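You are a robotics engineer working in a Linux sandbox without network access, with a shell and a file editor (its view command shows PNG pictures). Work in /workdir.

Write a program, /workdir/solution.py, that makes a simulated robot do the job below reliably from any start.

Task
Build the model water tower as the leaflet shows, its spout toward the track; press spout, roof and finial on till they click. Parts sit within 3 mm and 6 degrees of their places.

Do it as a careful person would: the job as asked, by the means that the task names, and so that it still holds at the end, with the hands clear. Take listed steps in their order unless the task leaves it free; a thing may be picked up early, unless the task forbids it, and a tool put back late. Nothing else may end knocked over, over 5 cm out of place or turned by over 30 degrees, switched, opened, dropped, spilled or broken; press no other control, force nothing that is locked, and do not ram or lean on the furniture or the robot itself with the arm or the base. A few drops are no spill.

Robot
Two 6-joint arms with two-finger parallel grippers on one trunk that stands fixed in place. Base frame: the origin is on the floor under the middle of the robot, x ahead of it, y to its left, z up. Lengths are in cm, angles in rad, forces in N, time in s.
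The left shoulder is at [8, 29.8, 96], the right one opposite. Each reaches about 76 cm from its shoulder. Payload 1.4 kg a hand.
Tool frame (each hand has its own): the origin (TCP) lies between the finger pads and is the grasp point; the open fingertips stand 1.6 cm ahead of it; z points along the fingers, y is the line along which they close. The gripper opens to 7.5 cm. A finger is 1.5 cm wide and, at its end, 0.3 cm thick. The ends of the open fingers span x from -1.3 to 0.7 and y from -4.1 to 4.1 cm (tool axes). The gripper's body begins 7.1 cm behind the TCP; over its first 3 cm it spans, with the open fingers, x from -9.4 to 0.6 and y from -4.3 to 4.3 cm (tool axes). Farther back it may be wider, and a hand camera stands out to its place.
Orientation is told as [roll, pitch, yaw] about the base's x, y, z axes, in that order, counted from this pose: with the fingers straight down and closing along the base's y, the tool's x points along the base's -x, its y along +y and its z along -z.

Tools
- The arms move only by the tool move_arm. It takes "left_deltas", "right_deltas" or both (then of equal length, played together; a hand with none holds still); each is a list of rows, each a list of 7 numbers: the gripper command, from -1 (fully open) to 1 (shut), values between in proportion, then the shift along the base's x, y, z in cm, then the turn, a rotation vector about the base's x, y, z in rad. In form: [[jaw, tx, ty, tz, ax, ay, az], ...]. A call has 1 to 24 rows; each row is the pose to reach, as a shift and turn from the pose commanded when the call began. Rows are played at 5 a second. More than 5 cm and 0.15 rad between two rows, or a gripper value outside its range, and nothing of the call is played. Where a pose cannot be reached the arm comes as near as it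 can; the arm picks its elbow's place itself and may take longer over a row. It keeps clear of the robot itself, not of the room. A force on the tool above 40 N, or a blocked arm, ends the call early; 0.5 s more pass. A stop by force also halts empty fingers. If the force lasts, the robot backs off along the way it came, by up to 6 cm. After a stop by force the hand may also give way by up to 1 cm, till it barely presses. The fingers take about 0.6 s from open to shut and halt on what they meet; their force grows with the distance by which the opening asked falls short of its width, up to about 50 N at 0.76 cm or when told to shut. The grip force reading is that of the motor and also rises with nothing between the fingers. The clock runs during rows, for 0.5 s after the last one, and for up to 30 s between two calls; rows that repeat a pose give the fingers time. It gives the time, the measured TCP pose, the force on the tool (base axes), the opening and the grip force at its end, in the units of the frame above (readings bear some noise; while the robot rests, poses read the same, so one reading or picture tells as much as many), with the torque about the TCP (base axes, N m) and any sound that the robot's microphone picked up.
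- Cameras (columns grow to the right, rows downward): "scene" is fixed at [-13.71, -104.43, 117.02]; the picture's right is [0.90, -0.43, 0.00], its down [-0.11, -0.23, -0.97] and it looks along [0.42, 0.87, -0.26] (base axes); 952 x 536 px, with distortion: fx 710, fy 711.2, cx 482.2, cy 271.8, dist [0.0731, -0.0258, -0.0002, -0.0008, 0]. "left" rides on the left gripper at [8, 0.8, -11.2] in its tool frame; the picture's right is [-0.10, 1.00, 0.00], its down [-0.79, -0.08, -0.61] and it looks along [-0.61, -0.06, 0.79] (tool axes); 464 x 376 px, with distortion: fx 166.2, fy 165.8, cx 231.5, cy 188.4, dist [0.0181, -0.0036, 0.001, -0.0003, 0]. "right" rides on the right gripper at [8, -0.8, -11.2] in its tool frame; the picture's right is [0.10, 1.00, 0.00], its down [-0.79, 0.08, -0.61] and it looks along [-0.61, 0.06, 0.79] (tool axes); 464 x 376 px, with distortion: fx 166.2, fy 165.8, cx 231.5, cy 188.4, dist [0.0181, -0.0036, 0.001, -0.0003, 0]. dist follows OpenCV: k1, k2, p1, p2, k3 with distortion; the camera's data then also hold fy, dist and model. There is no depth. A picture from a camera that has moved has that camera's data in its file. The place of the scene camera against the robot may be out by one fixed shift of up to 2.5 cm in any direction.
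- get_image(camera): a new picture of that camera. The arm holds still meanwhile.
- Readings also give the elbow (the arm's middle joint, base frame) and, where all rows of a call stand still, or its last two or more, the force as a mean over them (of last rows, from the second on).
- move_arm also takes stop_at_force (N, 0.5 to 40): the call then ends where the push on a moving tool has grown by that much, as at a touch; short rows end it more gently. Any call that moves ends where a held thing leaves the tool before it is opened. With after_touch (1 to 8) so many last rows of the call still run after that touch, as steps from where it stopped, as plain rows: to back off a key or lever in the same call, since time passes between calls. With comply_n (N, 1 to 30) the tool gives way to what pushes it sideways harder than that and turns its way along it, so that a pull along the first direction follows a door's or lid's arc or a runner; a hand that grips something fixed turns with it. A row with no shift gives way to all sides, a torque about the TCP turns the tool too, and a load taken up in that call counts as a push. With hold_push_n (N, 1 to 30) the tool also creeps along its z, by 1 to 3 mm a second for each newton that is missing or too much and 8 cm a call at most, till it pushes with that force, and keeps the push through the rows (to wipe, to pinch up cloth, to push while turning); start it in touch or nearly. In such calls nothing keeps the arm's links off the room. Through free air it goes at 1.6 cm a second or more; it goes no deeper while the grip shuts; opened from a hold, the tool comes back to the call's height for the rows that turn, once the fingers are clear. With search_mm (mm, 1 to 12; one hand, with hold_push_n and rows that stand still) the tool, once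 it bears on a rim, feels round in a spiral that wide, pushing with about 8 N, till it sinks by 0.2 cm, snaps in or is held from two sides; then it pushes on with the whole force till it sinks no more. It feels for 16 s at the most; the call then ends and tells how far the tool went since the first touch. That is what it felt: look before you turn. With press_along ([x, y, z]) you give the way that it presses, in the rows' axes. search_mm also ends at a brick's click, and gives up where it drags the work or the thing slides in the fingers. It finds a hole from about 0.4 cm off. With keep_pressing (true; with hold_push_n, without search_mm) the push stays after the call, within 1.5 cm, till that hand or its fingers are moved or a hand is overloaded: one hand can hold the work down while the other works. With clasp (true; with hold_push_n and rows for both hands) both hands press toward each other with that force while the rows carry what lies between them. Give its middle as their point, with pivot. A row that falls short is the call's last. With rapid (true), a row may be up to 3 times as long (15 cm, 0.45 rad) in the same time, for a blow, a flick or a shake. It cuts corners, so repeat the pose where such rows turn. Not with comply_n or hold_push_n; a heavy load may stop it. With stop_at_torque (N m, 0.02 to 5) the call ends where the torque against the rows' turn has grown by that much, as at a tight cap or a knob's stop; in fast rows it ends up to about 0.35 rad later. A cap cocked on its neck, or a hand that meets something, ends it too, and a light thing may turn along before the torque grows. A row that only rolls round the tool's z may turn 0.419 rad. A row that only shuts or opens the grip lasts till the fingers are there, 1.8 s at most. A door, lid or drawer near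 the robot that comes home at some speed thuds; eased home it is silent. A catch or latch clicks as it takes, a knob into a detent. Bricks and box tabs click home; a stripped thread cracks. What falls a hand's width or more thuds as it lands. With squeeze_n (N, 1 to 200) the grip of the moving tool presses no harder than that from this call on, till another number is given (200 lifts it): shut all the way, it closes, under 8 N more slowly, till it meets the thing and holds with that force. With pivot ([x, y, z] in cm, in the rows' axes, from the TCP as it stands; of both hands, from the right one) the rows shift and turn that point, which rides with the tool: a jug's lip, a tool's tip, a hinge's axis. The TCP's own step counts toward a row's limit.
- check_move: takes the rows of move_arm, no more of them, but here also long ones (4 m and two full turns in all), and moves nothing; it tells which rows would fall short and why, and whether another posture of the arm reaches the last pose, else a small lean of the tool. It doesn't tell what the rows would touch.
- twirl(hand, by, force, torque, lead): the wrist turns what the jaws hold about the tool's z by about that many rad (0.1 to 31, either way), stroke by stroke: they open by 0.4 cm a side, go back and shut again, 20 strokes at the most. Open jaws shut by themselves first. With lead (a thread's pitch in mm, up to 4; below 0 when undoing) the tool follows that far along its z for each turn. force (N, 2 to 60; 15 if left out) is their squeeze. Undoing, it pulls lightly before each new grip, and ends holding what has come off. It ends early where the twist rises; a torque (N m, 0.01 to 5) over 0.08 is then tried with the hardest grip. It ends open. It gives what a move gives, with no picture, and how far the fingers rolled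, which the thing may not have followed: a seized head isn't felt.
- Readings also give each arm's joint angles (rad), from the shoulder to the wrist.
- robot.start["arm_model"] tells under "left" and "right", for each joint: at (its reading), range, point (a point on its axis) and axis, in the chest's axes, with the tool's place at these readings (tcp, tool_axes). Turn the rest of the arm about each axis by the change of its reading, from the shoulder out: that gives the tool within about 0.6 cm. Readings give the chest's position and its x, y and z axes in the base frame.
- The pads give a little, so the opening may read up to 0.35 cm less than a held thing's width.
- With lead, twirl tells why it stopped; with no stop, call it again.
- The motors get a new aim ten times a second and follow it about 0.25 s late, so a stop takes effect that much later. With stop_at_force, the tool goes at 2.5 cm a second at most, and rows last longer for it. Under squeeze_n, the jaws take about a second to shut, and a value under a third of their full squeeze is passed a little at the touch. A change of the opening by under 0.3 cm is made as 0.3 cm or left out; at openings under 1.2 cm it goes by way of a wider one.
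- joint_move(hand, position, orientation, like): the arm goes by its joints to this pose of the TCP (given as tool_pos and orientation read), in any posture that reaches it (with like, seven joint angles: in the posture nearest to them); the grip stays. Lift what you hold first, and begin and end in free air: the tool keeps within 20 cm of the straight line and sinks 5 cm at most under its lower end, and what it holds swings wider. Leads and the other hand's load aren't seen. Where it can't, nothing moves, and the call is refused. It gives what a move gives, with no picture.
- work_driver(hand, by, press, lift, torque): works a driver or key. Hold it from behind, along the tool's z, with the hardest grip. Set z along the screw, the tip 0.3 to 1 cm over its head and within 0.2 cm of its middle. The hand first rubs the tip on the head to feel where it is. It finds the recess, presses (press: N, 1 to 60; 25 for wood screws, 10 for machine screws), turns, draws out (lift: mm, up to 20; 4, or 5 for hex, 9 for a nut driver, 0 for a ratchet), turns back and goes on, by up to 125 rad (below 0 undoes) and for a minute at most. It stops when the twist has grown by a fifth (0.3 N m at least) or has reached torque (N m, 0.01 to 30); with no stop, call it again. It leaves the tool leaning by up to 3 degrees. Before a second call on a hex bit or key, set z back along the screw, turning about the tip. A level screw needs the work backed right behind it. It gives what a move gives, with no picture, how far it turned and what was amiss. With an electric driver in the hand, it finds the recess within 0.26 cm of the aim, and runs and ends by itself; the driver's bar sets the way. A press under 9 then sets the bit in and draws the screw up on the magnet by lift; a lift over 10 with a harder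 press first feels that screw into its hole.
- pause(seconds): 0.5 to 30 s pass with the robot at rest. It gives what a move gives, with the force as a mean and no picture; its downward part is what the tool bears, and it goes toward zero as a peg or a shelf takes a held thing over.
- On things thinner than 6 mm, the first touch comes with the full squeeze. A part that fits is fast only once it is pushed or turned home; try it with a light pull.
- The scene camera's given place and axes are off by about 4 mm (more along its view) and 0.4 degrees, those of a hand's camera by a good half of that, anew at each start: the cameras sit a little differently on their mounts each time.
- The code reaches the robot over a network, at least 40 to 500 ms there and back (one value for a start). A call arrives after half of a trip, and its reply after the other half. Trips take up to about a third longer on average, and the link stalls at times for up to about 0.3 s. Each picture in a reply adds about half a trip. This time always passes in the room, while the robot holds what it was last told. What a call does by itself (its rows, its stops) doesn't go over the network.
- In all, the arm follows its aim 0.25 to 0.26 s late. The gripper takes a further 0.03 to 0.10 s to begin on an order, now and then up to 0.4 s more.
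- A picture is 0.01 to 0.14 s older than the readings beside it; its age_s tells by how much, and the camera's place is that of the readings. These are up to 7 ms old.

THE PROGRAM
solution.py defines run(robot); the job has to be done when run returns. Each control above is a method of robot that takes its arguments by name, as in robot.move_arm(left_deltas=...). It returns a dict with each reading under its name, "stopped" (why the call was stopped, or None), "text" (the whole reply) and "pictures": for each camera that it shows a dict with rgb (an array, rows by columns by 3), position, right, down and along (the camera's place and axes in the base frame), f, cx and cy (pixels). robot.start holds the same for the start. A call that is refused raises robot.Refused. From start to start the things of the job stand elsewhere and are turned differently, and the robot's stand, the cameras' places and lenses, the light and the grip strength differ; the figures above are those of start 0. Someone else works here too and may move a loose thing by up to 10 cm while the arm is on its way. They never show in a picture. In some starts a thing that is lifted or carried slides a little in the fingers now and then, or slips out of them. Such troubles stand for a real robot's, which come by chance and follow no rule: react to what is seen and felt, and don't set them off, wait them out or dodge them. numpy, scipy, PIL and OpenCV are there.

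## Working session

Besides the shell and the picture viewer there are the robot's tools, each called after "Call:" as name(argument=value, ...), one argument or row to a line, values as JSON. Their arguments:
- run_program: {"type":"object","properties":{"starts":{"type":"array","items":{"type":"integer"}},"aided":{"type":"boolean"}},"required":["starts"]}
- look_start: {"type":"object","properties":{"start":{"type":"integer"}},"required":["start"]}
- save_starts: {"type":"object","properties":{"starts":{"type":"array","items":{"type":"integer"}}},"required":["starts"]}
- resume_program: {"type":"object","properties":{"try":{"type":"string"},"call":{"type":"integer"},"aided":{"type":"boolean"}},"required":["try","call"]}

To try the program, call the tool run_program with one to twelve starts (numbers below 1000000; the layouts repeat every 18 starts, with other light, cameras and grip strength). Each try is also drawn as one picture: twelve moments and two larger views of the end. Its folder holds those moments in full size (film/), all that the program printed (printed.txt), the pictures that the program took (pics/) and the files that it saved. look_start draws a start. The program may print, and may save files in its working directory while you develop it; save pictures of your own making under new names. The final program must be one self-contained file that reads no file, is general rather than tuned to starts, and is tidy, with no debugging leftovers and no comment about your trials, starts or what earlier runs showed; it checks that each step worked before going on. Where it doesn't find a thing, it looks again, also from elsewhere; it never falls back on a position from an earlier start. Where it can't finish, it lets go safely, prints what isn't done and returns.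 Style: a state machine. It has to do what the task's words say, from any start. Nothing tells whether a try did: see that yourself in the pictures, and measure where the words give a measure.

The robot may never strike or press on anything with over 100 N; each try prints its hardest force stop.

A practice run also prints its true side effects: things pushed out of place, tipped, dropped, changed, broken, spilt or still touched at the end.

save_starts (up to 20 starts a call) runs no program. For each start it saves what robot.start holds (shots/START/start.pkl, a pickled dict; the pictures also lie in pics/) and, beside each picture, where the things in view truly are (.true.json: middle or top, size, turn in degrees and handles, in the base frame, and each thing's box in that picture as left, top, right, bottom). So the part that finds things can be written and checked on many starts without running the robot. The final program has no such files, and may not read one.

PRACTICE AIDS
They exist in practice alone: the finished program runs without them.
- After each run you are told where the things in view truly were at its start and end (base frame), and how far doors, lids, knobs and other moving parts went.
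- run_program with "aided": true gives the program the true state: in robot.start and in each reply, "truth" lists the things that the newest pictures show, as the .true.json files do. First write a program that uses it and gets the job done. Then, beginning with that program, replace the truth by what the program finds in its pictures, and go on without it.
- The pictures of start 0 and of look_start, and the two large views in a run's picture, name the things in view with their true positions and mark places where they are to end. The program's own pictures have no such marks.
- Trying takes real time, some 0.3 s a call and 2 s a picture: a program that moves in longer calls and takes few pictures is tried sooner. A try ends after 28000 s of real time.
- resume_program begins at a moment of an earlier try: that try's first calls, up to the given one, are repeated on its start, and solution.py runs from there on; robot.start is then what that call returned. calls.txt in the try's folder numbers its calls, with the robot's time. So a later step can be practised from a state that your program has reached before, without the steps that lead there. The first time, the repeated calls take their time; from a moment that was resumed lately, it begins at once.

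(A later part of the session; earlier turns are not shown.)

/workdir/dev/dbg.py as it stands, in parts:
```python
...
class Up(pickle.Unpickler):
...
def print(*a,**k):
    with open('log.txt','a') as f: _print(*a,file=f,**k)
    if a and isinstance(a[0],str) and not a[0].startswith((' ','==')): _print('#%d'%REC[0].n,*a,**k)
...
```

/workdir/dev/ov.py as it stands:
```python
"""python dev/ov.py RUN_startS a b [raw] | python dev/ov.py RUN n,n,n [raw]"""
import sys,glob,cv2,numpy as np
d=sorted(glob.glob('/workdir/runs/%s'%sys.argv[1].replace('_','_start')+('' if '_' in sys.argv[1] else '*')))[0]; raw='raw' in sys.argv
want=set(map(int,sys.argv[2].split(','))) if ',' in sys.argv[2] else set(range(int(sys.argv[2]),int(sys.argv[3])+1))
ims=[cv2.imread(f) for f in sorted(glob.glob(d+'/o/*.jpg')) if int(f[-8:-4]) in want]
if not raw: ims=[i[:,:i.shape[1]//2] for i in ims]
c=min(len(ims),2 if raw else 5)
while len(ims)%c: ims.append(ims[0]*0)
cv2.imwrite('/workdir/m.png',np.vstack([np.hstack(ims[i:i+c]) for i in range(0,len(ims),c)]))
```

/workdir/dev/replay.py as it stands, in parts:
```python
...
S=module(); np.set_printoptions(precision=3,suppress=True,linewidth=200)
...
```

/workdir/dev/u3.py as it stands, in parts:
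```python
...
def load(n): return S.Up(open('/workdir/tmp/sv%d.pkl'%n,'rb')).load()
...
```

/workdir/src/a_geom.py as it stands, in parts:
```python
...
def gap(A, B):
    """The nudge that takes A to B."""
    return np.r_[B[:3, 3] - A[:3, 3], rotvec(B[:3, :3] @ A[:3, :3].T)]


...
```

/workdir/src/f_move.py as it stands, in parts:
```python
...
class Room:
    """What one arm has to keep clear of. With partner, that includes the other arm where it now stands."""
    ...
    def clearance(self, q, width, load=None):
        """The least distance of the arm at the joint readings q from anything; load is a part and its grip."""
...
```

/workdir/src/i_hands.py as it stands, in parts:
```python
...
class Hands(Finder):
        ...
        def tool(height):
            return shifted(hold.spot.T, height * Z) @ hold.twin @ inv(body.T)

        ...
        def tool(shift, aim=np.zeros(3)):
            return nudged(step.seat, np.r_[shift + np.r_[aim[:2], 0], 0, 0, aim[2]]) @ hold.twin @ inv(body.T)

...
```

Call:
run_program(
  starts=[3,0,7,4],
  aided=true,
)

```text
start 3: the program ran to its end; ended at 812 s after 545 calls; force stops 0; side effects: none; picture: runs/022_start3/film.png
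truly, at the start (base frame, cm): water tower footing middle [43.9, -6.9, 73.0], turned 93.0 degrees; frost casing middle [26.1, -32.5, 76.1], turned 137.0 degrees; trestle bent middle [31.2, -23.4, 76.6], turned -89.0 degrees; trestle bent middle [41.2, -23.2, 76.6], turned -89.0 degrees; tank platform middle [28.0, 31.9, 74.1], turned 3.0 degrees; water tank middle [43.5, 27.0, 75.1], turned -102.0 degrees; tower ladder middle [41.3, -33.2, 79.2], turned -89.0 degrees; water spout middle [28.5, 24.1, 73.2], turned -141.0 degrees; tank roof middle [45.8, 12.2, 74.3], turned -69.0 degrees; roof finial middle [38.2, 27.4, 73.2], turned 40.0 degrees; trestle parts rack middle [36.2, -27.8, 72.8], turned -89.0 degrees; tank parts rack middle [36.4, 23.4, 72.8], turned -102.0 degrees; water tower leaflet middle [66.3, -4.6, 85.3], turned -89.0 degrees
truly, at the end (base frame, cm): water tower footing middle [43.9, -6.9, 73.0], turned 93.0 degrees; frost casing middle [42.1, -7.0, 76.7], turned -87.0 degrees; trestle bent middle [40.1, -7.1, 77.0], turned -87.0 degrees; trestle bent middle [44.3, -6.9, 77.0], turned -87.0 degrees; tank platform middle [43.0, -7.0, 81.0], turned 93.0 degrees; water tank middle [42.3, -7.0, 83.5], turned -68.0 degrees; tower ladder middle [38.5, -7.2, 79.6], turned -87.0 degrees; water spout middle [47.6, -6.8, 82.6], turned 90.0 degrees; tank roof middle [42.3, -7.0, 87.2], turned -77.0 degrees; roof finial middle [42.3, -7.0, 89.4], turned -157.0 degrees; trestle parts rack middle [36.2, -27.8, 72.8], turned -89.0 degrees; tank parts rack middle [36.4, 23.4, 72.8], turned -102.0 degrees
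#545 the water tower is built

start 0: the program crashed; ended at 1305 s after 769 calls; force stops 6, the hardest at 40 N; side effects: none; picture: runs/022_start0/film.png
truly, at the start (base frame, cm): water tower footing middle [56.7, 13.3, 73.0], turned -81.0 degrees; frost casing middle [36.3, -27.0, 73.0], turned -117.0 degrees; trestle bent middle [42.5, -8.5, 76.6], turned -90.0 degrees; trestle bent middle [52.5, -8.5, 76.6], turned -90.0 degrees; tank platform middle [42.0, 38.1, 74.2], turned -98.0 degrees; water tank middle [51.0, 43.3, 75.1], turned -146.0 degrees; tower ladder middle [52.5, -18.5, 79.2], turned -90.0 degrees; water spout middle [53.1, 29.2, 73.2], turned -66.0 degrees; tank roof middle [37.9, 26.2, 74.3], turned 69.0 degrees; roof finial middle [51.3, 37.0, 73.2], turned 170.0 degrees; tank parts rack middle [47.5, 36.6, 72.8], turned -84.0 degrees; trestle parts rack middle [47.5, -13.0, 72.8], turned -90.0 degrees
truly, at the end (base frame, cm): water tower footing middle [56.7, 13.3, 73.0], turned -81.0 degrees; frost casing middle [58.5, 13.6, 76.7], turned -171.0 degrees; trestle bent middle [60.6, 13.9, 77.0], turned -81.0 degrees; trestle bent middle [56.4, 13.2, 77.0], turned -81.0 degrees; tank platform middle [57.7, 13.4, 81.0], turned -81.0 degrees; water tank middle [58.4, 13.5, 83.5], turned 148.0 degrees; tower ladder middle [67.3, -5.4, 72.3], turned -3.0 degrees; water spout middle [53.0, 12.7, 82.6], turned -83.0 degrees; tank roof middle [58.4, 13.5, 87.2], turned -25.0 degrees; roof finial middle [58.4, 13.5, 89.4], turned 164.0 degrees; trestle parts rack middle [47.5, -13.0, 72.8], turned -90.0 degrees; tank parts rack middle [47.8, 36.6, 72.8], turned -83.0 degrees
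ose is now the measured one
#669 recover: the left arm was stopped: stopped in row 3 (left hand): the force on the tool passed its limit at 40 N (the readings are from after the stop); the commanded pose is now the measured one
#672 recover: the left arm was stopped: stopped in row 4 (left hand): the force on the tool passed its limit at 40 N (the readings are from after the stop); the commanded pose is now the measured one
#675 recover: the left arm was stopped: stopped in row 5 (left hand): the force on the tool passed its limit at 40 N (the readings are from after the stop); the commanded pose is now the measured one
#678 recover: the left arm was stopped: stopped in row 5 (left hand): the force on the tool passed its limit at 40 N (the readings are from after the stop); the commanded pose is now the measured one
#681 choose: the ladder is not where it was
#687 survey: the left arm fell short
#687 choose: the ladder is not where it was
#704 choose: the ladder is not where it was
#726 inspect: the ladder is not where it was
#750 inspect: the ladder is not where it was
Traceback (most recent call last):
  File "solution.py", line 2711, in run
    try: w.build(state)
         ~~~~~~~^^^^^^^
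  File "solution.py", line 2352, in build
    state = getattr(self, "on_" + state.name.lower())()
  File "solution.py", line 2385, in on_survey
    if not body.holder and not self.review(body, views, ((20, right - 18), (68, left + 22))):
                               ~~~~~~~~~~~^^^^^^^^^^^^^^^^^^^^^^^^^^^^^^^^^^^^^^^^^^^^^^^^^^
  File "solution.py", line 2404, in review
    if not self.locate(body, views, area, self.step.seat if due else None):
           ~~~~~~~~~~~^^^^^^^^^^^^^^^^^^^^^^^^^^^^^^^^^^^^^^^^^^^^^^^^^^^^
  File "solution.py", line 1941, in locate
    weigh(self.clearest(tints, body.centre, 4), 1.2)
    ~~~~~^^^^^^^^^^^^^^^^^^^^^^^^^^^^^^^^^^^^^^^^^^^
  File "solution.py", line 1929, in weigh
    match, merit = self.confirm(body, seeing)
                   ~~~~~~~~~~~~^^^^^^^^^^^^^^
  File "solution.py", line 1913, in confirm
    gain, cover = agreement(tints, body.part, body.pose[None])[:, 0]
                  ~~~~~~~~~~~~~~~~~~~~~~~~~~~~~~~~~~~~~~~~~~~~^^^^^^
IndexError: too many indices for array: array is 1-dimensional, but 2 were indexed

start 7: the program ran to its end; ended at 986 s after 647 calls; force stops 0; side effects: none; picture: runs/022_start7/film.png
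truly, at the start (base frame, cm): water tower footing middle [34.5, 0.5, 73.0], turned -66.0 degrees; frost casing middle [37.9, -24.0, 76.1], turned -62.0 degrees; trestle bent middle [33.4, -18.8, 76.6], turned -86.0 degrees; trestle bent middle [43.3, -18.1, 76.6], turned -86.0 degrees; tank platform middle [27.4, 30.4, 74.1], turned -81.0 degrees; water tank middle [49.9, 33.3, 74.9], turned 169.0 degrees; tower ladder middle [44.0, -28.0, 79.2], turned -86.0 degrees; water spout middle [36.0, 15.6, 73.2], turned -116.0 degrees; tank roof middle [48.9, 15.7, 74.2], turned -23.0 degrees; roof finial middle [37.7, 36.6, 72.6], turned 23.0 degrees; tank parts rack middle [37.5, 26.0, 72.8], turned -90.0 degrees; water tower leaflet middle [65.7, 8.8, 85.3], turned -85.0 degrees; trestle parts rack middle [38.7, -22.9, 72.8], turned -86.0 degrees
truly, at the end (base frame, cm): water tower footing middle [34.5, 0.5, 73.0], turned -66.0 degrees; frost casing middle [36.1, 1.2, 76.7], turned -66.0 degrees; trestle bent middle [38.1, 2.1, 77.0], turned -66.0 degrees; trestle bent middle [34.2, 0.3, 77.0], turned -66.0 degrees; tank platform middle [35.5, 0.8, 81.0], turned -66.0 degrees; water tank middle [36.1, 1.1, 83.5], turned 131.0 degrees; tower ladder middle [39.5, 2.8, 79.6], turned -66.0 degrees; water spout middle [31.1, -1.1, 82.7], turned -66.0 degrees; tank roof middle [36.1, 1.1, 87.2], turned 11.0 degrees; roof finial middle [36.1, 1.1, 89.4], turned 108.0 degrees; tank parts rack middle [37.5, 25.9, 72.8], turned -90.0 degrees; trestle parts rack middle [38.7, -22.9, 72.8], turned -86.0 degrees
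#358 press: no clear way for the left arm
#367 press: no clear way for the right arm
#377 press: no clear way for the right arm
#647 not done: spout (no click heard)

start 4: the program ran to its end; ended at 1010 s after 610 calls; force stops 0; side effects: none; picture: runs/022_start4/film.png
truly, at the start (base frame, cm): water tower footing middle [31.5, -9.4, 73.0], turned -167.0 degrees; frost casing middle [43.3, -34.7, 76.1], turned -96.0 degrees; trestle bent middle [32.4, -28.9, 76.6], turned -88.0 degrees; trestle bent middle [42.4, -28.4, 76.6], turned -88.0 degrees; tank platform middle [41.0, 25.0, 73.7], turned -25.0 degrees; water tank middle [49.3, 25.1, 74.8], turned 83.0 degrees; tower ladder middle [42.8, -38.4, 79.2], turned -88.0 degrees; water spout middle [47.2, 15.8, 73.2], turned -86.0 degrees; tank roof middle [30.8, 4.9, 74.2], turned 4.0 degrees; roof finial middle [31.7, 24.3, 73.2], turned 54.0 degrees; tank parts rack middle [41.2, 13.8, 72.8], turned -98.0 degrees; trestle parts rack middle [37.6, -33.1, 72.8], turned -88.0 degrees; water tower leaflet middle [69.0, -7.2, 85.3], turned -86.0 degrees
truly, at the end (base frame, cm): water tower footing middle [31.5, -9.4, 73.0], turned -167.0 degrees; frost casing middle [31.9, -11.2, 76.7], turned -167.0 degrees; trestle bent middle [32.3, -13.2, 77.0], turned 13.0 degrees; trestle bent middle [31.4, -9.1, 77.0], turned 13.0 degrees; tank platform middle [31.7, -10.4, 81.0], turned -167.0 degrees; water tank middle [31.9, -11.1, 83.5], turned -24.0 degrees; tower ladder middle [32.7, -14.8, 79.6], turned -167.0 degrees; water spout middle [30.6, -5.8, 82.6], turned -167.0 degrees; tank roof middle [31.9, -11.1, 87.2], turned -131.0 degrees; roof finial middle [31.9, -11.1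, 89.4], turned 50.0 degrees; trestle parts rack middle [37.6, -33.1, 72.8], turned -88.0 degrees; tank parts rack middle [41.2, 13.8, 72.8], turned -98.0 degrees
#201 inspect: the platform has moved
#610 the water tower is built
```

```bash
cd /workdir/runs; for r in 022_start3 022_start4 022_start0; do echo "#### $r"; grep -v "look [lr]\|err \[" $r/log.txt | awk '/^== .* PRESS spout/{p=1;c=0} p{print; c++} /^== .* (CHOOSE|RECOVER)/{if(p&&c>2){p=0}}'  | cut -c1-190 | head -30; done; echo; awk '/^== .* INSPECT ladder/{p=1} p' 022_start0/log.txt | cut -c1-220 | head -120
```

```text
#### 022_start3
== 296 PRESS spout  cpu 128
  grasp error [ 0.01   0.029 -0.     0.002  0.003 -0.026]
     bear right 4.0 [2.4 2.1 2.5] [-0.18   0.02  -0.14   0.002  0.002 -0.001]
     bear right 8.0 [2.6 3.  6.7] [-0.09   0.03  -0.28   0.001 -0.001 -0.001]
     bear right 12.0 [-0.9 -1.   9.5] [-0.06   0.    -0.46  -0.005 -0.001 -0.   ]
     bear right 16.0 [-1.  -2.  15.2] [ 0.    -0.06  -0.62  -0.007 -0.007 -0.001]
     bear right 20.0 [-1.  -1.  19.7] [-0.04  -0.09  -0.75  -0.012 -0.003 -0.   ]
     bear right 24.0 [ 0.6  1.3 23.3] [-0.21  -0.24  -0.95  -0.014 -0.002  0.002]
     bear right 28.0 [-0.6  0.4 25.1] [-0.37  -0.34  -1.35  -0.021  0.009  0.003]
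   #316 TEXT heard: snap
     bear right 32.0 [ 0.6  0.9 31.7] [-0.26  -0.37  -1.55  -0.026 -0.003  0.004]
   #317 TRUE MOVE spout [48.4 -6.8 82.5] [48.9 -6.7 82.5] 90.0 2
   #320 TRUE MOVE platform [43.7 -6.9 81.1] [42.9 -7.  81. ] 93.0 0
   #320 TRUE MOVE spout [48.5 -6.7 82.4] [47.6 -6.8 82.6] 90.0 0
== 320 CHECK spout  cpu 129
  check [ 0.045 -0.036  0.006  0.032 -0.005 -0.077] lean 0.00
  check [ 0.02  -0.075 -0.025  0.006 -0.002 -0.069] lean -0.01
== 325 CHOOSE spout  cpu 130
#### 022_start4
== 376 PRESS spout  cpu 154
  grasp error [-0.036 -0.042 -0.024  0.001  0.004  0.001]
     pinch 12 4.05 [-0.9  1.   1.5]
   #385 TEXT heard: snap
     pinch 25 3.95 [-0.5 -0.6  0.9]
== 387 CHECK spout  cpu 155
  check [-0.075  0.104  0.062  0.035  0.031  0.013] lean 0.05
== 389 CHOOSE spout  cpu 155
#### 022_start0
== 299 PRESS spout  cpu 196
  grasp error [-0.047  0.079 -0.101 -0.009 -0.004 -0.003]
  grasp error [-0.088  0.087  0.16  -0.002 -0.002 -0.001]
  grasp error [-0.142  0.06   0.08   0.005 -0.001 -0.002]
     pinch 12 4.02 [-0.6 -0.5  0.3]
   #315 TEXT heard: snap
     pinch 25 3.92 [ 1.5  1.4 -0.4]
== 317 CHECK spout  cpu 197
  check [ 0.104  0.036 -0.032 -0.01   0.003  0.015] lean -0.00
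  check [-0.025 -0.058  0.008 -0.012  0.008 -0.004] lean 0.06
== 322 CHOOSE spout  cpu 198

== 491 INSPECT ladder  cpu 219
   #494 look r tre[0.73/147] foo[0.87/107]
   #499 look r tre[0.78/188] foo[0.75/78]
      review ladder 0.64/148 0.64/162
== 499 PLAN ladder  cpu 220
      truth [ 52.5 -18.5  79.2] (-90.0, 0) est [ 52.901 -18.662  79.239] -90 0
   plan [('left', array([ 52.9, -16.9,  82.7]), array([-0.01, -0.95, -0.31]), 0.3, 2.0), ('left', array([62.2, 15.7, 83.1]), array([ 0.14, -0.94, -0.31]), 0.3, 0.8999999999999999)] 8.389780426909914
== 499 TAKE ladder  cpu 228
   #503 look l tre[0.88/75] ladder[0.57/90]
         ('ladder', 1, 7.7, 90, 0.49, 0.57, 0.52, 'TAKEN') ladder err [0.04 0.02 0.12] y-9 t0
   #505 look l tre[0.83/117] ladder[0.58/90]
         ('ladder', 1, 8.1, 96, 0.48, 0.58, 0.1, 'TAKEN') ladder err [ 0.05 -0.05  0.05] y-9 t0
   #507 look l tre[0.76/106] ladder[0.65/90]
         ladder err [ 0.05 -0.02  0.05] y-9 t0
   #509 look l tre[0.75/99] ladder[0.62/93]
         ladder err [ 0.05 -0.03  0.05] y-9 t0
  grasp error [-0.042 -0.031 -0.034  0.004  0.005 -0.004]
  shut 0.24 0.3 [-3.6  2.1  1. ]
   #513 look l tre[0.88/56] ladder[0.45/75]
         ladder err [ 0.09 -0.01  0.01] y-9 t0
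== 513 PLAN ladder  cpu 228
   plan [('left', array([ 52.9, -16.7,  84.7]), array([ 0.04, -0.97, -0.24]), 0.24, None), ('left', array([39.5,  6.6, 74.7]), array([-0.14, -0.26, -0.96]), 0.24, 1.94), ('left', array([39.7,  6.9, 74.8]), array([-0.21, 
== 513 SET_DOWN ladder  cpu 231
   #518 look l foo[0.69/86] tre[0.67/159] ladder[0.76/76]
         ladder err [0.06 0.03 0.11] y4 t93
   #520 look l foo[0.76/108] tre[0.60/125] ladder[0.80/75]
         ladder err [0.01 0.02 0.08] y-8 t92
  lowered [-0.03  -0.169  0.471] [0.  1.4 8.3] [-0.022 -0.141  0.108 -0.008  0.004 -0.   ]
== 525 CHOOSE ladder  cpu 232
      truth [37.4  3.5 72.9] (-120.0, 91) est [37.827  3.447 73.176] -118 91
== 525 INSPECT ladder  cpu 232
   #528 look l tre[0.76/145] foo[0.58/176]
   #531 look l tre[0.74/137]
      believed 109 ladder [37.864  3.464 72.924] [ 0.506  0.863 -0.017] 0.52/189 0.48/182
      found 109 ladder [37.864  3.464 72.924] [ 0.506  0.863 -0.017] 0.52/189 0.48/182
      found -1 ladder [27.864 13.911 78.996] [ 0.221 -0.068  0.973] 0.33/100!
      rest ladder [-0.     0.     0.005  0.013  0.016  0.   ] 1.622071504390245
== 531 PLAN ladder  cpu 234
      truth [37.4  3.5 72.9] (-120.0, 91) est [37.854  3.472 72.927] -73 91
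   plan [('left', array([39.8,  6.8, 74.7]), array([-0.25, -0.45, -0.86]), 0.3, 2.0), ('left', array([62.2, 15.8, 83.4]), array([ 0.13, -0.86, -0.5 ]), 0.3, 0.8999999999999999)] 5.352863858493526
== 531 TAKE ladder  cpu 235
   #534 look l foo[0.90/65] tre[0.81/239] ladder[0.69/52]
         ladder err [ 0.06 -0.01  0.04] y-39 t91
   #536 look l foo[0.78/72] tre[0.76/241] ladder[0.70/57]
         ladder err [0.05 0.   0.05] y-39 t91
   #538 look l foo[0.61/57] tre[0.76/209 s10] ladder[0.67/59]
         ('trestle rack', 1, 14.6, 210, 0.74, 0.76, 0.51, 'TAKEN') ('ladder', 1, 4.2, 60, 0.64, 0.67, 0.32, 'TAKEN') ladder err [-0.04  0.16  0.24] y-39 t91
   #540 look l foo[0.59/57] tre[0.75/192] ladder[0.57/60 s10]
         ('trestle rack', 1, 18.3, 190, 0.66, 0.75, 0.38, 'TAKEN') ladder err [0.09 0.22 0.29] y-39 t91
  grasp error [-0.197 -0.169  0.022  0.01   0.008 -0.003]
   #542 look l foo[0.60/54] tre[0.77/186] ladder[0.62/61]
         ladder err [0.18 0.32 0.34] y-39 t91
  grasp error [ 0.15   0.106  0.172  0.008  0.004 -0.002]
   #544 look l foo[0.61/54] tre[0.76/188] ladder[0.64/62]
         ladder err [0.22 0.33 0.36] y-39 t91
  grasp error [ 0.05   0.097 -0.028  0.002 -0.002 -0.001]
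  shut 0.24 0.3 [-0.2 -0.1 -0.7]
   #548 look l foo[0.63/51] tre[0.77/242] ladder[0.54/30]
         ladder err [0.21 0.25 0.24] y-87 t91
== 548 PLAN ladder  cpu 236
   plan [('left', array([39.7,  7. , 77.4]), array([-0.23, -0.43, -0.87]), 0.24, None), ('left', array([62.2, 15.9, 83.3]), array([ 0.13, -0.86, -0.5 ]), 0.24, 0.84)] 2.1991068835035965
== 548 FIT ladder  cpu 236
   #553 look r foo[0.81/187] tan[0.85/39] ladder[!0.40/103]
   #554 look l foo[0.69/71 s10] tan[0.88/34] ladder[0.54/30]
         ladder err [0.15 0.53 0.68] y1 t2
   #556 look r foo[0.79/190] tan[0.85/34] ladder[0.43/82]
   #557 look l foo[0.69/63] tan[0.92/34] ladder[0.57/30]
         ladder err [-0.08  0.2   0.91] y1 t2
   #559 look r foo[0.81/190] tan[0.86/34] ladder[!0.30/73]
   #560 look l foo[0.63/67] tan[0.92/35] ladder[0.59/30]
         ladder err [-0.07  0.33  0.82] y1 t4
   #562 look r foo[0.81/189] tan[0.87/34] ladder[!0.29/69]
   #563 look l foo[0.68/65] tan[0.94/35] ladder[0.59/30]
         ladder err [-0.11  0.37  0.93] y0 t4
  hover [0. 0. 0.] [-0.04  -0.072  0.94  -0.003  0.    -0.005]
   #565 look r foo[0.81/190] tan[0.89/33] ladder[!0.30/70]
   #566 look l foo[0.68/64] tan[0.93/35] ladder[0.59/30]
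         ladder err [-0.09  0.3   0.81] y0 t4
  hover [0. 0. 0.] [ 0.016 -0.007  1.215  0.002 -0.005 -0.001]
     over 0.15 sunk 0.01 [ 0.5 -0.4  1.4]
     over 0.4 sunk 0.03 [2.5 0.6 2.1]
     over 0.7 sunk 0.13 [-8.9 -1.3  4. ]
   #571 look r foo[0.82/189] tan[0.86/33] ladder[!0.35/72]
   #572 look l foo[0.69/66] tan[0.92/35] ladder[0.60/30]
         ladder err [-0.07  0.31  0.82] y0 t3
  hover [0. 0. 0.] [-0.011 -0.016  1.125  0.     0.002 -0.004]
     over 0.15 sunk 0.01 [-3.8 -0.5  1.7]
     over 0.4 sunk 0.03 [5.1 1.8 2.7]
     over 0.7 sunk 0.09 [-4.6  1.2  3. ]
   #577 look r foo[0.82/189] tan[0.87/33] ladder[!0.31/69]
   #578 look l foo[0.68/65] tan[0.93/35] ladder[0.59/30]
         ladder err [-0.15  0.3   0.8 ] y0 t3
  hover [-0.041  0.037  0.   ] [-0.077 -0.083  1.109 -0.009  0.    -0.002]
   #580 look r foo[0.81/189] tan[0.85/33] ladder[!0.31/66]
   #581 look l foo[0.67/68] tan[0.94/34] ladder[0.60/30]
         ladder err [-0.08  0.33  0.82] y0 t3
  hover [-0.041  0.037  0.   ] [-0.092  0.004  0.923 -0.    -0.002  0.001]
     over 0.15 sunk -0.07 [-4.5 -1.   1.8]
     over 0.4 sunk -0.00 [2.1 1.3 2. ]
     over 0.7 sunk 0.09 [-5.6 -1.7  3.6]
   #586 look r foo[0.81/189] tan[0.85/32] ladder[!0.37/55]
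   #587 look l foo[0.72/61] tan[0.93/35] ladder[0.56/30]
         ladder err [-0.15  0.28  0.82] y1 t3
  hover [ 0.007 -0.077  0.037] [ 0.025 -0.071  1.032 -0.005 -0.001  0.036]
     over 0.15 sunk -0.03 [-1.9  0.2  2.3]
     over 0.4 sunk 0.01 [-0.7  0.7  2.2]
     over 0.7 sunk 0.07 [-4.1 -0.7  3.5]
   #592 look r foo[0.81/189] tan[0.87/33] ladder[!0.33/65]
   #593 look l foo[0.68/69] tan[0.88/35] ladder[0.60/30]
         ladder err [-0.11  0.27  0.83] y-1 t3
  hover [ 0.058  0.076 -0.037] [-0.049 -0.002  1.232 -0.007  0.002 -0.038]
   #595 look r foo[0.81/189] tan[0.86/33] ladder[!0.33/67]
   #596 look l foo[0.71/70] tan[0.88/35] ladder[0.58/30]
         ladder err [-0.08  0.37  0.86] y-1 t3
  hover [ 0.058  0.076 -0.037] [-0.038  0.038  1.068 -0.     0.005 -0.04 ]
   #598 look r foo[0.80/189] tan[0.88/33] ladder[!0.31/69]
   #599 look l foo[0.68/70] tan[0.92/35] ladder[0.59/30]
         ladder err [0.01 0.27 0.8 ] y-1 t3
  hover [ 0.058  0.076 -0.037] [ 0.043  0.027  1.11  -0.003  0.006 -0.04 ]
     over 0.15 sunk 0.01 [ 0.4 -0.4  1.9]
```

View /workdir/runs/022_start0/film.png

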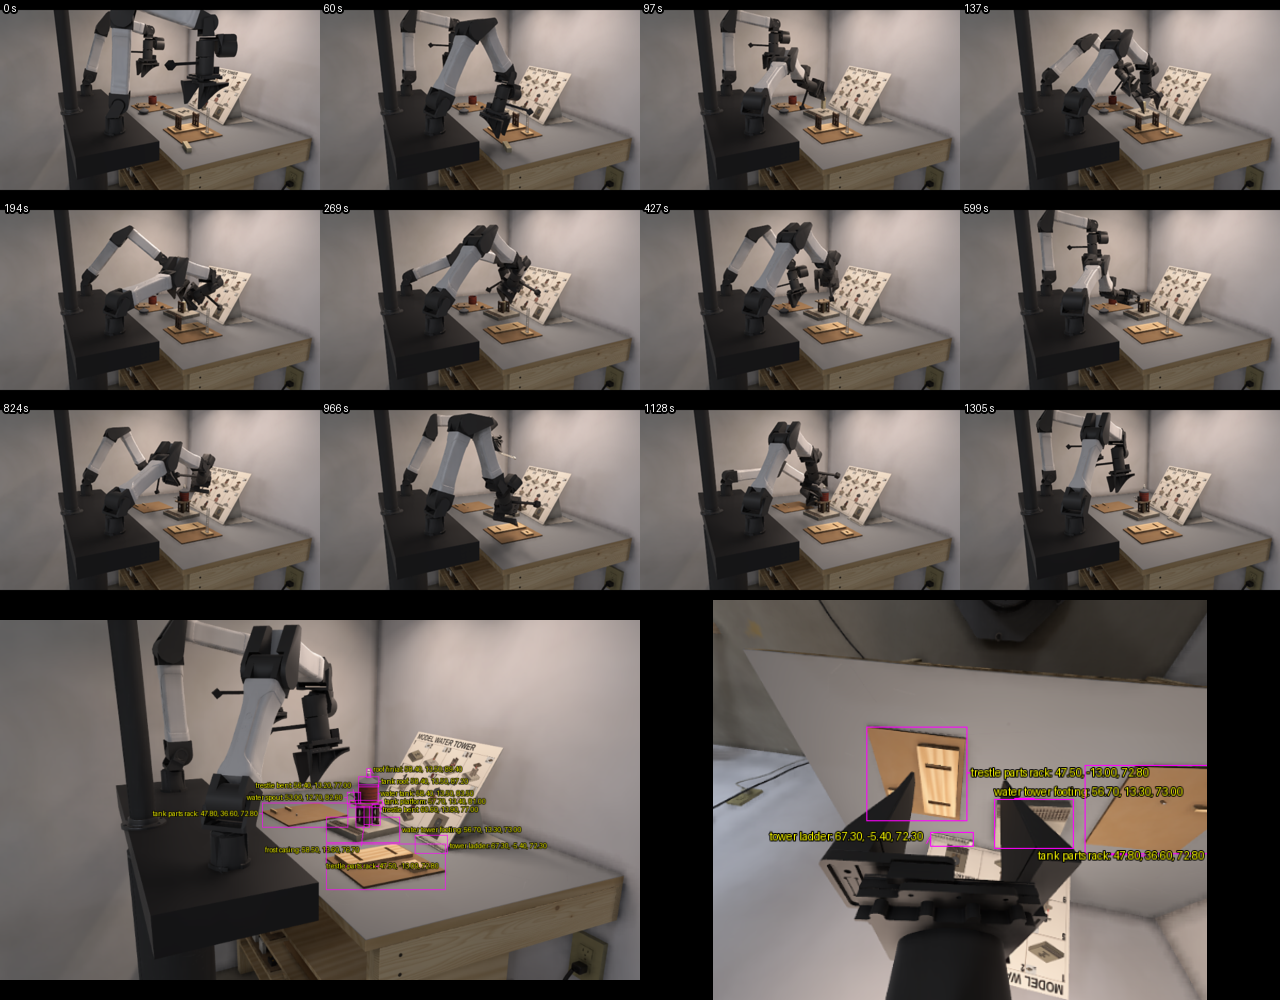

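```bash
cd /workdir/runs; awk '/^== .* INSPECT ladder/{p=1} p' 022_start0/log.txt | cut -c1-220 | tail -n +121 | grep -v "review\|look" | head -120; cd ..; python dev/ov.py 022_0 513,518,538,548,553,554,562,563
```

```text
     over 0.4 sunk 0.19 [ 5.5  1.4 -1. ]
     over 0.7 sunk 0.08 [-5.2 -0.6  3.8]
         ladder err [-0.19  0.24  0.91] y1 t3
  hover [-0.108 -0.019  0.   ] [-0.126 -0.024  1.019 -0.006  0.002  0.006]
     over 0.15 sunk -0.05 [3.9 1.4 1.7]
     over 0.4 sunk 0.01 [-5.6 -0.3  2.5]
     over 0.7 sunk 0.08 [-0.1 -0.3  4. ]
         ladder err [-0.15  0.26  0.89] y1 t3
  hover [ 0.104 -0.066  0.037] [ 0.003 -0.09   1.099 -0.005  0.003  0.033]
         ladder err [-0.05  0.25  0.97] y1 t4
  hover [ 0.104 -0.066  0.037] [ 0.109 -0.146  1.079 -0.011  0.003  0.035]
         ladder err [-0.04  0.24  0.94] y1 t4
  hover [ 0.104 -0.066  0.037] [ 0.121 -0.139  1.052 -0.009  0.002  0.037]
     over 0.15 sunk -0.17 [-5.  -1.2  3.8]
     over 0.4 sunk -0.14 [1.9 0.4 2.5]
     over 0.7 sunk -0.05 [1.3 1.3 4.1]
         ladder err [-0.05  0.31  1.04] y-2 t3
  hover [-0.035  0.13  -0.037] [-0.038 -0.108  1.244 -0.014 -0.006 -0.043]
         ladder err [-0.15  0.39  0.97] y-1 t3
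  hover [-0.035  0.13  -0.037] [-0.063  0.026  1.274 -0.005 -0.001 -0.037]
         ladder err [-0.1   0.32  1.09] y-1 t3
  hover [-0.035  0.13  -0.037] [-0.019  0.031  1.095 -0.009 -0.001 -0.035]
         ladder err [-0.1   0.34  0.99] y-1 t3
  hover [-0.035  0.13  -0.037] [-0.018  0.093  1.092 -0.003 -0.001 -0.036]
     over 0.15 sunk -0.18 [-1.1 -0.5  2. ]
     over 0.4 sunk -0.13 [-5.6 -0.8  4.4]
     over 0.7 sunk -0.06 [2.2 0.2 4. ]
         ladder err [-0.16  0.35  1.09] y0 t3
  hover [-0.067 -0.129  0.   ] [ 0.018  0.017  1.092 -0.001 -0.001 -0.   ]
         ladder err [-0.18  0.23  1.1 ] y1 t3
  hover [-0.067 -0.129  0.   ] [-0.065 -0.145  1.105 -0.007 -0.006  0.006]
     over 0.15 sunk -0.21 [0.1 0.7 4.2]
     over 0.4 sunk -0.17 [0.9 1.3 4. ]
     over 0.7 sunk -0.10 [-4.8  0.6  5.3]
         ladder err [-0.16  0.31  1.16] y1 t4
  hover [0.146 0.053 0.037] [ 0.017 -0.168  1.165 -0.009  0.     0.036]
         ladder err [-0.05  0.38  1.19] y1 t4
  hover [0.146 0.053 0.037] [ 0.11  -0.078  1.201 -0.005  0.003  0.032]
         ladder err [-0.12  0.3   1.2 ] y1 t4
fit: the ladder meets something above its seat
== 653 RECOVER ladder  cpu 243
== 655 CHOOSE ladder  cpu 243
== 655 PLAN ladder  cpu 243
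   plan [('left', array([62.3, 15.7, 85.5]), array([ 0.14, -0.81, -0.57]), 0.24, None), ('left', array([62.2, 15.8, 82.9]), array([ 0.13, -0.8 , -0.58]), 0.24, 0.84)] 5.8812009480013225
== 655 FIT ladder  cpu 243
   #658 TRUE MOVE platform [57.8 13.4 81. ] [57.6 13.5 81.5] -82.0 7
   #658 TRUE MOVE spout [53.2 12.7 82.6] [53.1 13.  83.6] -83.0 7
   #658 TRUE MOVE roof [58.6 13.5 87.2] [59.  13.9 87.5] -26.0 7
   #658 TRUE MOVE finial [58.6 13.5 89.4] [59.3 14.  89.7] 163.0 7
   #659 TRUE MOVE tank [58.6 13.8 83.8] [59.1 13.6 83.8] 147.0 7
   #659 TRUE MOVE spout [53.1 13.  83.6] [53.6 12.9 83.6] -84.0 7
   #659 TRUE MOVE roof [59.  13.9 87.5] [59.5 13.7 87.4] -27.0 7
   #659 TRUE MOVE finial [59.3 14.  89.7] [59.8 13.7 89.6] 162.0 7
         ('tank rack', 1, 7.0, 76, 0.62, 0.69, 0.75, 'TAKEN') ladder err [-3.27 19.58 10.16] y78 t91
fit: the ladder has slid in the fingers
== 659 RECOVER ladder  cpu 244
== 659 CHOOSE ladder  cpu 244
== 659 PLAN ladder  cpu 244
   plan [('left', array([64.2, 15.9, 85.7]), array([ 0.12, -0.81, -0.57]), 0.24, None), ('left', array([62.2, 15.8, 82.9]), array([ 0.13, -0.8 , -0.58]), 0.24, 0.84)] 9.888285249337217
== 659 FIT ladder  cpu 245
   #660 TEXT left joints allow a turn about the tool's z of: [0.0, -0.175]
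   #660 TEXT stopped in row 1 (left hand): the held thing left the tool; the commanded pose is now the measured one
fit: the ladder is not where it was
== 660 RECOVER ladder  cpu 245
   #662 TRUE MOVE platform [58.1 13.5 81.4] [57.4 13.4 81.1] -82.0 0
   #662 TRUE MOVE tank [59.2 13.6 83.8] [58.2 13.5 83.5] 148.0 0
   #662 TRUE MOVE spout [53.7 12.9 83.6] [52.8 12.7 82.7] -83.0 0
   #662 TRUE MOVE roof [59.6 13.7 87.4] [58.2 13.5 87.2] -26.0 0
   #662 TRUE MOVE finial [59.9 13.7 89.6] [58.2 13.5 89.4] 163.0 0
   #663 TEXT left joints allow a turn about the tool's z of: [0.0, -0.175]
   #663 TEXT stopped in row 6 (left hand): the force on the tool passed its limit at 40 N (the readings are from after the stop); the commanded pose is now the measured one
recover: the left arm was stopped: stopped in row 6 (left hand): the force on the tool passed its limit at 40 N (the readings are from after the stop); the commanded pose is now the measured one
== 663 RECOVER ladder  cpu 245
   #666 TEXT left joints allow a turn about the tool's z of: [0.0, -0.349]
   #666 TEXT stopped in row 4 (left hand): the force on the tool passed its limit at 40 N (the readings are from after the stop); the commanded pose is now the measured one
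recover: the left arm was stopped: stopped in row 4 (left hand): the force on the tool passed its limit at 40 N (the readings are from after the stop); the commanded pose is now the measured one
== 666 RECOVER ladder  cpu 245
   #669 TEXT left joints allow a turn about the tool's z of: [0.0, -0.349]
   #669 TEXT stopped in row 3 (left hand): the force on the tool passed its limit at 40 N (the readings are from after the stop); the commanded pose is now the measured one
recover: the left arm was stopped: stopped in row 3 (left hand): the force on the tool passed its limit at 40 N (the readings are from after the stop); the commanded pose is now the measured one
== 669 RECOVER ladder  cpu 245
   #672 TEXT left joints allow a turn about the tool's z of: [0.0, -0.349]
   #672 TEXT stopped in row 4 (left hand): the force on the tool passed its limit at 40 N (the readings are from after the stop); the commanded pose is now the measured one
recover: the left arm was stopped: stopped in row 4 (left hand): the force on the tool passed its limit at 40 N (the readings are from after the stop); the commanded pose is now the measured one
== 672 RECOVER ladder  cpu 246
   #675 TEXT left hand out of reach, approached as far as the arm can: row 5 (row 5: the arm can't take that pose from this posture; short by 0.7 cm and 0.0 rad)
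   #675 TEXT left joints allow a turn about the tool's z of: [0.0, -0.349]
   #675 TEXT stopped in row 5 (left hand): the force on the tool passed its limit at 40 N (the readings are from after the stop); the commanded pose is now the measured one
recover: the left arm was stopped: stopped in row 5 (left hand): the force on the tool passed its limit at 40 N (the readings are from after the stop); the commanded pose is now the measured one
== 675 RECOVER ladder  cpu 246
   #678 TEXT left hand out of reach, approached as far as the arm can: row 4 (row 4: joint 4 at its end (1 is at the shoulder); short by 0.3 cm and 0.0 rad)
   #678 TEXT left joints allow a turn about the tool's z of: [0.0, -0.524]
   #678 TEXT stopped in row 5 (left hand): the force on the tool passed its limit at 40 N (the readings are from after the stop); the commanded pose is now the measured one
recover: the left arm was stopped: stopped in row 5 (left hand): the force on the tool passed its limit at 40 N (the readings are from after the stop); the commanded pose is now the measured one
== 678 RECOVER ladder  cpu 246
== 681 CHOOSE ladder  cpu 246
choose: the ladder is not where it was
== 681 RECOVER ladder  cpu 246
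== 684 SURVEY ladder  cpu 246
survey: the left arm fell short
== 687 RECOVER ladder  cpu 246
== 687 CHOOSE ladder  cpu 246
choose: the ladder is not where it was
== 687 RECOVER ladder  cpu 246
== 687 SURVEY ladder  cpu 246
      NOT found 11 ladder [26.492 11.036 72.605] [-0.003 -1.    -0.015] 0.42/81 0.45/72 0.35/60!
      NOT found 8 ladder [ 26.743 -16.844  72.662] [ 0.005  0.999 -0.047] 0.44/80 0.41/70 0.40/52!
== 704 CHOOSE ladder  cpu 255
choose: the ladder is not where it was
== 704 RECOVER ladder  cpu 255
== 704 SURVEY ladder  cpu 255
      found 18 ladder [26.798 -5.162 72.862] [ 0.004  1.    -0.003] 0.43/77 0.45/35 0.41/73
      found 14 ladder [26.319 -4.086 77.978] [-0.041 -0.166  0.985] 0.30/51! 0.52/52 0.41/66
== 722 CHOOSE ladder  cpu 262
      truth [67.3 -5.4 72.3] (-3.0, 91) est [62.261 14.137 79.541] -82 2
== 722 INSPECT ladder  cpu 262
      believed -7 ladder [62.127 13.992 79.456] [-0.086 -0.065  0.994] 0.33/50! 0.56/12
      NOT found 26 ladder [55.607 20.881 73.682] [0.988 0.154 0.02 ] 0.44/70 0.46/159
      NOT found 6 ladder [52.16  14.691 74.501] [ 0.156 -0.985  0.071] 0.23/44! 0.57/85
inspect: the ladder is not where it was
```

View /workdir/m.png

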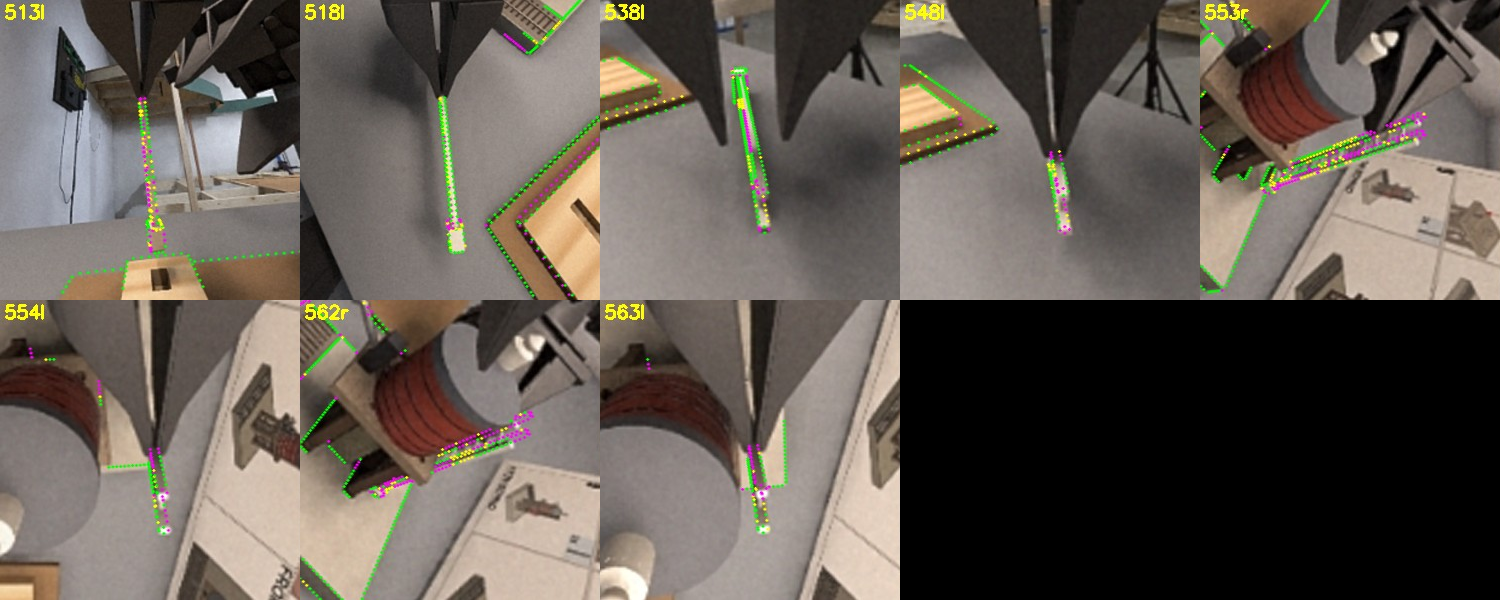

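```bash
cd /workdir/runs/022_start0; sed -n '650,690p' calls.txt | cut -c1-260; ls film; ls pics | tail -5; grep -n "#65[89] look\|#65[0-3] look" log.txt; cd ../..; python dev/ov.py 022_0 652,658,659 raw
```

```text
650 1079.0 s get_image
651 1081.3 s move_arm
652 1081.6 s get_image
653 1082.0 s get_image
654 1083.8 s move_arm
655 1085.5 s move_arm
656 1086.5 s move_arm
657 1087.8 s move_arm
658 1088.0 s get_image
659 1088.4 s get_image
660 1092.8 s move_arm
661 1094.0 s move_arm
662 1095.5 s move_arm
663 1097.6 s move_arm
664 1098.8 s move_arm
665 1100.3 s move_arm
666 1101.9 s move_arm
667 1103.1 s move_arm
668 1104.6 s move_arm
669 1106.1 s move_arm
670 1107.3 s move_arm
671 1108.9 s move_arm
672 1110.7 s move_arm
673 1111.9 s move_arm
674 1113.4 s move_arm
675 1115.7 s move_arm
676 1116.8 s move_arm
677 1118.8 s move_arm
678 1121.2 s move_arm
679 1122.3 s move_arm
680 1123.9 s move_arm
681 1125.3 s move_arm
682 1127.9 s move_arm
683 1129.9 s move_arm
684 1132.2 s move_arm
685 1137.7 s move_arm
686 1143.2 s move_arm
687 1144.5 s move_arm
688 1145.7 s move_arm
689 1146.0 s get_image
690 1148.8 s move_arm
00_0s.png
01_60s.png
02_97s.png
03_137s.png
04_194s.png
05_269s.png
06_427s.png
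07_599s.png
08_824s.png
09_966s.png
10_1128s.png
11_1305s.png
821_right.png
823_right.json
823_right.png
825_right.json
825_right.png
780:   #650 look l foo[0.67/66] tan[0.93/35] ladder[0.56/32]
783:   #652 look r foo[0.80/188] tan[0.87/31] ladder[!0.31/64]
784:   #653 look l foo[0.66/66] tan[0.92/35] ladder[0.56/32]
800:   #658 look r foo[0.82/188] tan[0.78/39] ladder[!0.09/102]
801:   #659 look l foo[!0.13/76] tan[0.60/37] ladder[!0.20/32]
```

```bash
cd /workdir/dev; export OMP_NUM_THREADS=1; tail -n +20 replay.py; python - <<'E'
from replay import *
import pickle
for n in (653,655,659,660,663,666,669,672,675,678,681):
    w,st=S.Up(open('/workdir/runs/022_start0/ck%04d.pkl'%n,'rb')).load()
    a=w.arms[0]
    print(n,st,'tool',a.tool[:3,3],'z',a.tool[:3,2],'x',a.tool[:3,0],'q',a.q,'w',a.width,'F',a.force,'sent-read',S.gap(a.read,a.sent), 'clear %.2f'%S.Room(w,a,[a.load]).clearance(a.q,a.width))
print(w.wall, w.leaflet.T)
E
```

```text
    return f[0].split('_')[-1][:-5],p
class Stub:
    def get_image(s,camera): return {'pictures':{camera:s.p[camera]}}
class Replay:
    def __init__(s,name,call):
        s.d=rundir(name); s.n=call
        s.w,s.state=S.Up(open(s.d+'/ck%04d.pkl'%call,'rb')).load()
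        s.kind={int(l.split()[0]):l.split()[-1] for l in open(s.d+'/calls.txt')}
        s.stub=Stub(); s.stub.p={}
        for a in s.w.arms:
            a.robot=s.stub
            if not hasattr(a,'rested'): a.rested=a.q
            if not hasattr(a,'lens'):
                p=json.load(open(s.d+'/pics/000_%s.json'%a.name)); p['rgb']=np.zeros((376,464,3)); a.lens=S.View(p)
    def goto(s,group):
        arms=[]
        for n in group:
            name,p=picture(s.d,n); arm=s.w.arms[name=='right']; s.stub.p[name]=p; arms.append(arm)
            q=arm.q; arm.reads(S.View(p).T@S.inv(arm.mount))
            if S.norm(q-arm.q)>1e-3: s.w.moved(arm)
        return arms
    def groups(s,a,b):
        out=[]
        for n in range(a,b+1):
            if s.kind.get(n)=='get_image':
                if out and out[-1][-1]==n-1 and len(out[-1])<2: out[-1].append(n)
                else: out.append([n])
        return out
fits_text=S.fits_text
def sheet(ims,c,name='/workdir/m.png'):
    ims=list(ims)
    while len(ims)%c: ims.append(ims[0]*0)
    cv2.imwrite(name,np.vstack([np.hstack(ims[i:i+c]) for i in range(0,len(ims),c)])[...,::-1])
653 SURVEY tool [62.356 15.798 84.062] z [ 0.15  -0.804 -0.575] x [ 0.111 -0.565  0.818] q [-0.044  1.201  0.944  0.735  0.607  1.85 ] w 0.24 F [-5.  -1.7  3.5] sent-read [ 0.173  0.286 -0.534  0.018 -0.009  0.013] clear 0.62
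655 FIT tool [62.307 15.739 85.498] z [ 0.143 -0.806 -0.574] x [ 0.112 -0.563  0.819] q [-0.043  1.183  0.921  0.787  0.603  1.843] w 0.24 F [ 2.2  0.7 -0.6] sent-read [ 0.038  0.057  0.075  0.002 -0.005  0.005] clear 0.43
659 FIT tool [64.155 15.902 85.717] z [ 0.121 -0.811 -0.572] x [ 0.079 -0.566  0.82 ] q [-0.049  1.427  0.417  1.087  0.597  1.775] w 0.24 F [-2.1  0.   5. ] sent-read [ 0.032  0.019 -0.34   0.012  0.004  0.008] clear 2.12
660 SURVEY tool [62.986 15.957 83.142] z [ 0.068 -0.811 -0.581] x [ 0.156 -0.566  0.809] q [-0.05   1.468  0.425  1.133  0.6    1.774] w 0.0 F [ 2.9  0.9 -1.2] sent-read [0. 0. 0. 0. 0. 0.] clear 0.73
663 SURVEY tool [61.498 17.264 82.37 ] z [ 0.023 -0.839 -0.543] x [ 0.226 -0.525  0.82 ] q [-0.081  1.491  0.435  1.227  0.556  1.724] w 0.59 F [ 3.1  0.5 -1.3] sent-read [0. 0. 0. 0. 0. 0.] clear 0.07
666 SURVEY tool [61.017 17.969 82.805] z [ 0.012 -0.853 -0.522] x [ 0.245 -0.504  0.828] q [-0.098  1.503  0.41   1.291  0.534  1.692] w 1.19 F [ 4.7  1.1 -1.7] sent-read [0. 0. 0. 0. 0. 0.] clear 0.38
669 SURVEY tool [60.192 18.083 81.439] z [-0.014 -0.86  -0.511] x [ 0.295 -0.492  0.819] q [-0.102  1.512  0.455  1.298  0.526  1.689] w 1.81 F [-0.3  0.  -3.4] sent-read [0. 0. 0. 0. 0. 0.] clear -0.11
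672 SURVEY tool [59.397 18.855 78.954] z [-0.029 -0.867 -0.497] x [ 0.317 -0.479  0.818] q [-0.119  1.586  0.414  1.328  0.517  1.649] w 2.4 F [-2.9 -0.6 -2.2] sent-read [0. 0. 0. 0. 0. 0.] clear -0.05
675 SURVEY tool [59.345 20.202 79.436] z [ 0.019 -0.92  -0.39 ] x [ 0.312 -0.366  0.877] q [-0.155  1.597  0.458  1.315  0.399  1.59 ] w 3.0 F [ 3.   1.7 -2.7] sent-read [0. 0. 0. 0. 0. 0.] clear -0.61
678 SURVEY tool [59.624 21.894 80.706] z [ 0.088 -0.964 -0.25 ] x [ 0.271 -0.219  0.938] q [-0.192  1.654  0.398  1.365  0.249  1.499] w 3.59 F [-0.5  0.2 -1.1] sent-read [0. 0. 0. 0. 0. 0.] clear -0.43
681 SURVEY tool [59.636 22.5   80.955] z [ 0.096 -0.959 -0.266] x [ 0.228 -0.239  0.944] q [-0.204  1.654  0.378  1.376  0.265  1.46 ] w 4.19 F [-3.6 -1.6  1.3] sent-read [-0.435  2.765  0.59  -0.022  0.044  0.002] clear -0.00
67.61996199426022 [[-0.086  0.996 -0.002 70.193]
 [-0.996 -0.086  0.     9.405]
 [ 0.     0.002  1.    71.95 ]
 [ 0.     0.     0.     1.   ]]
```

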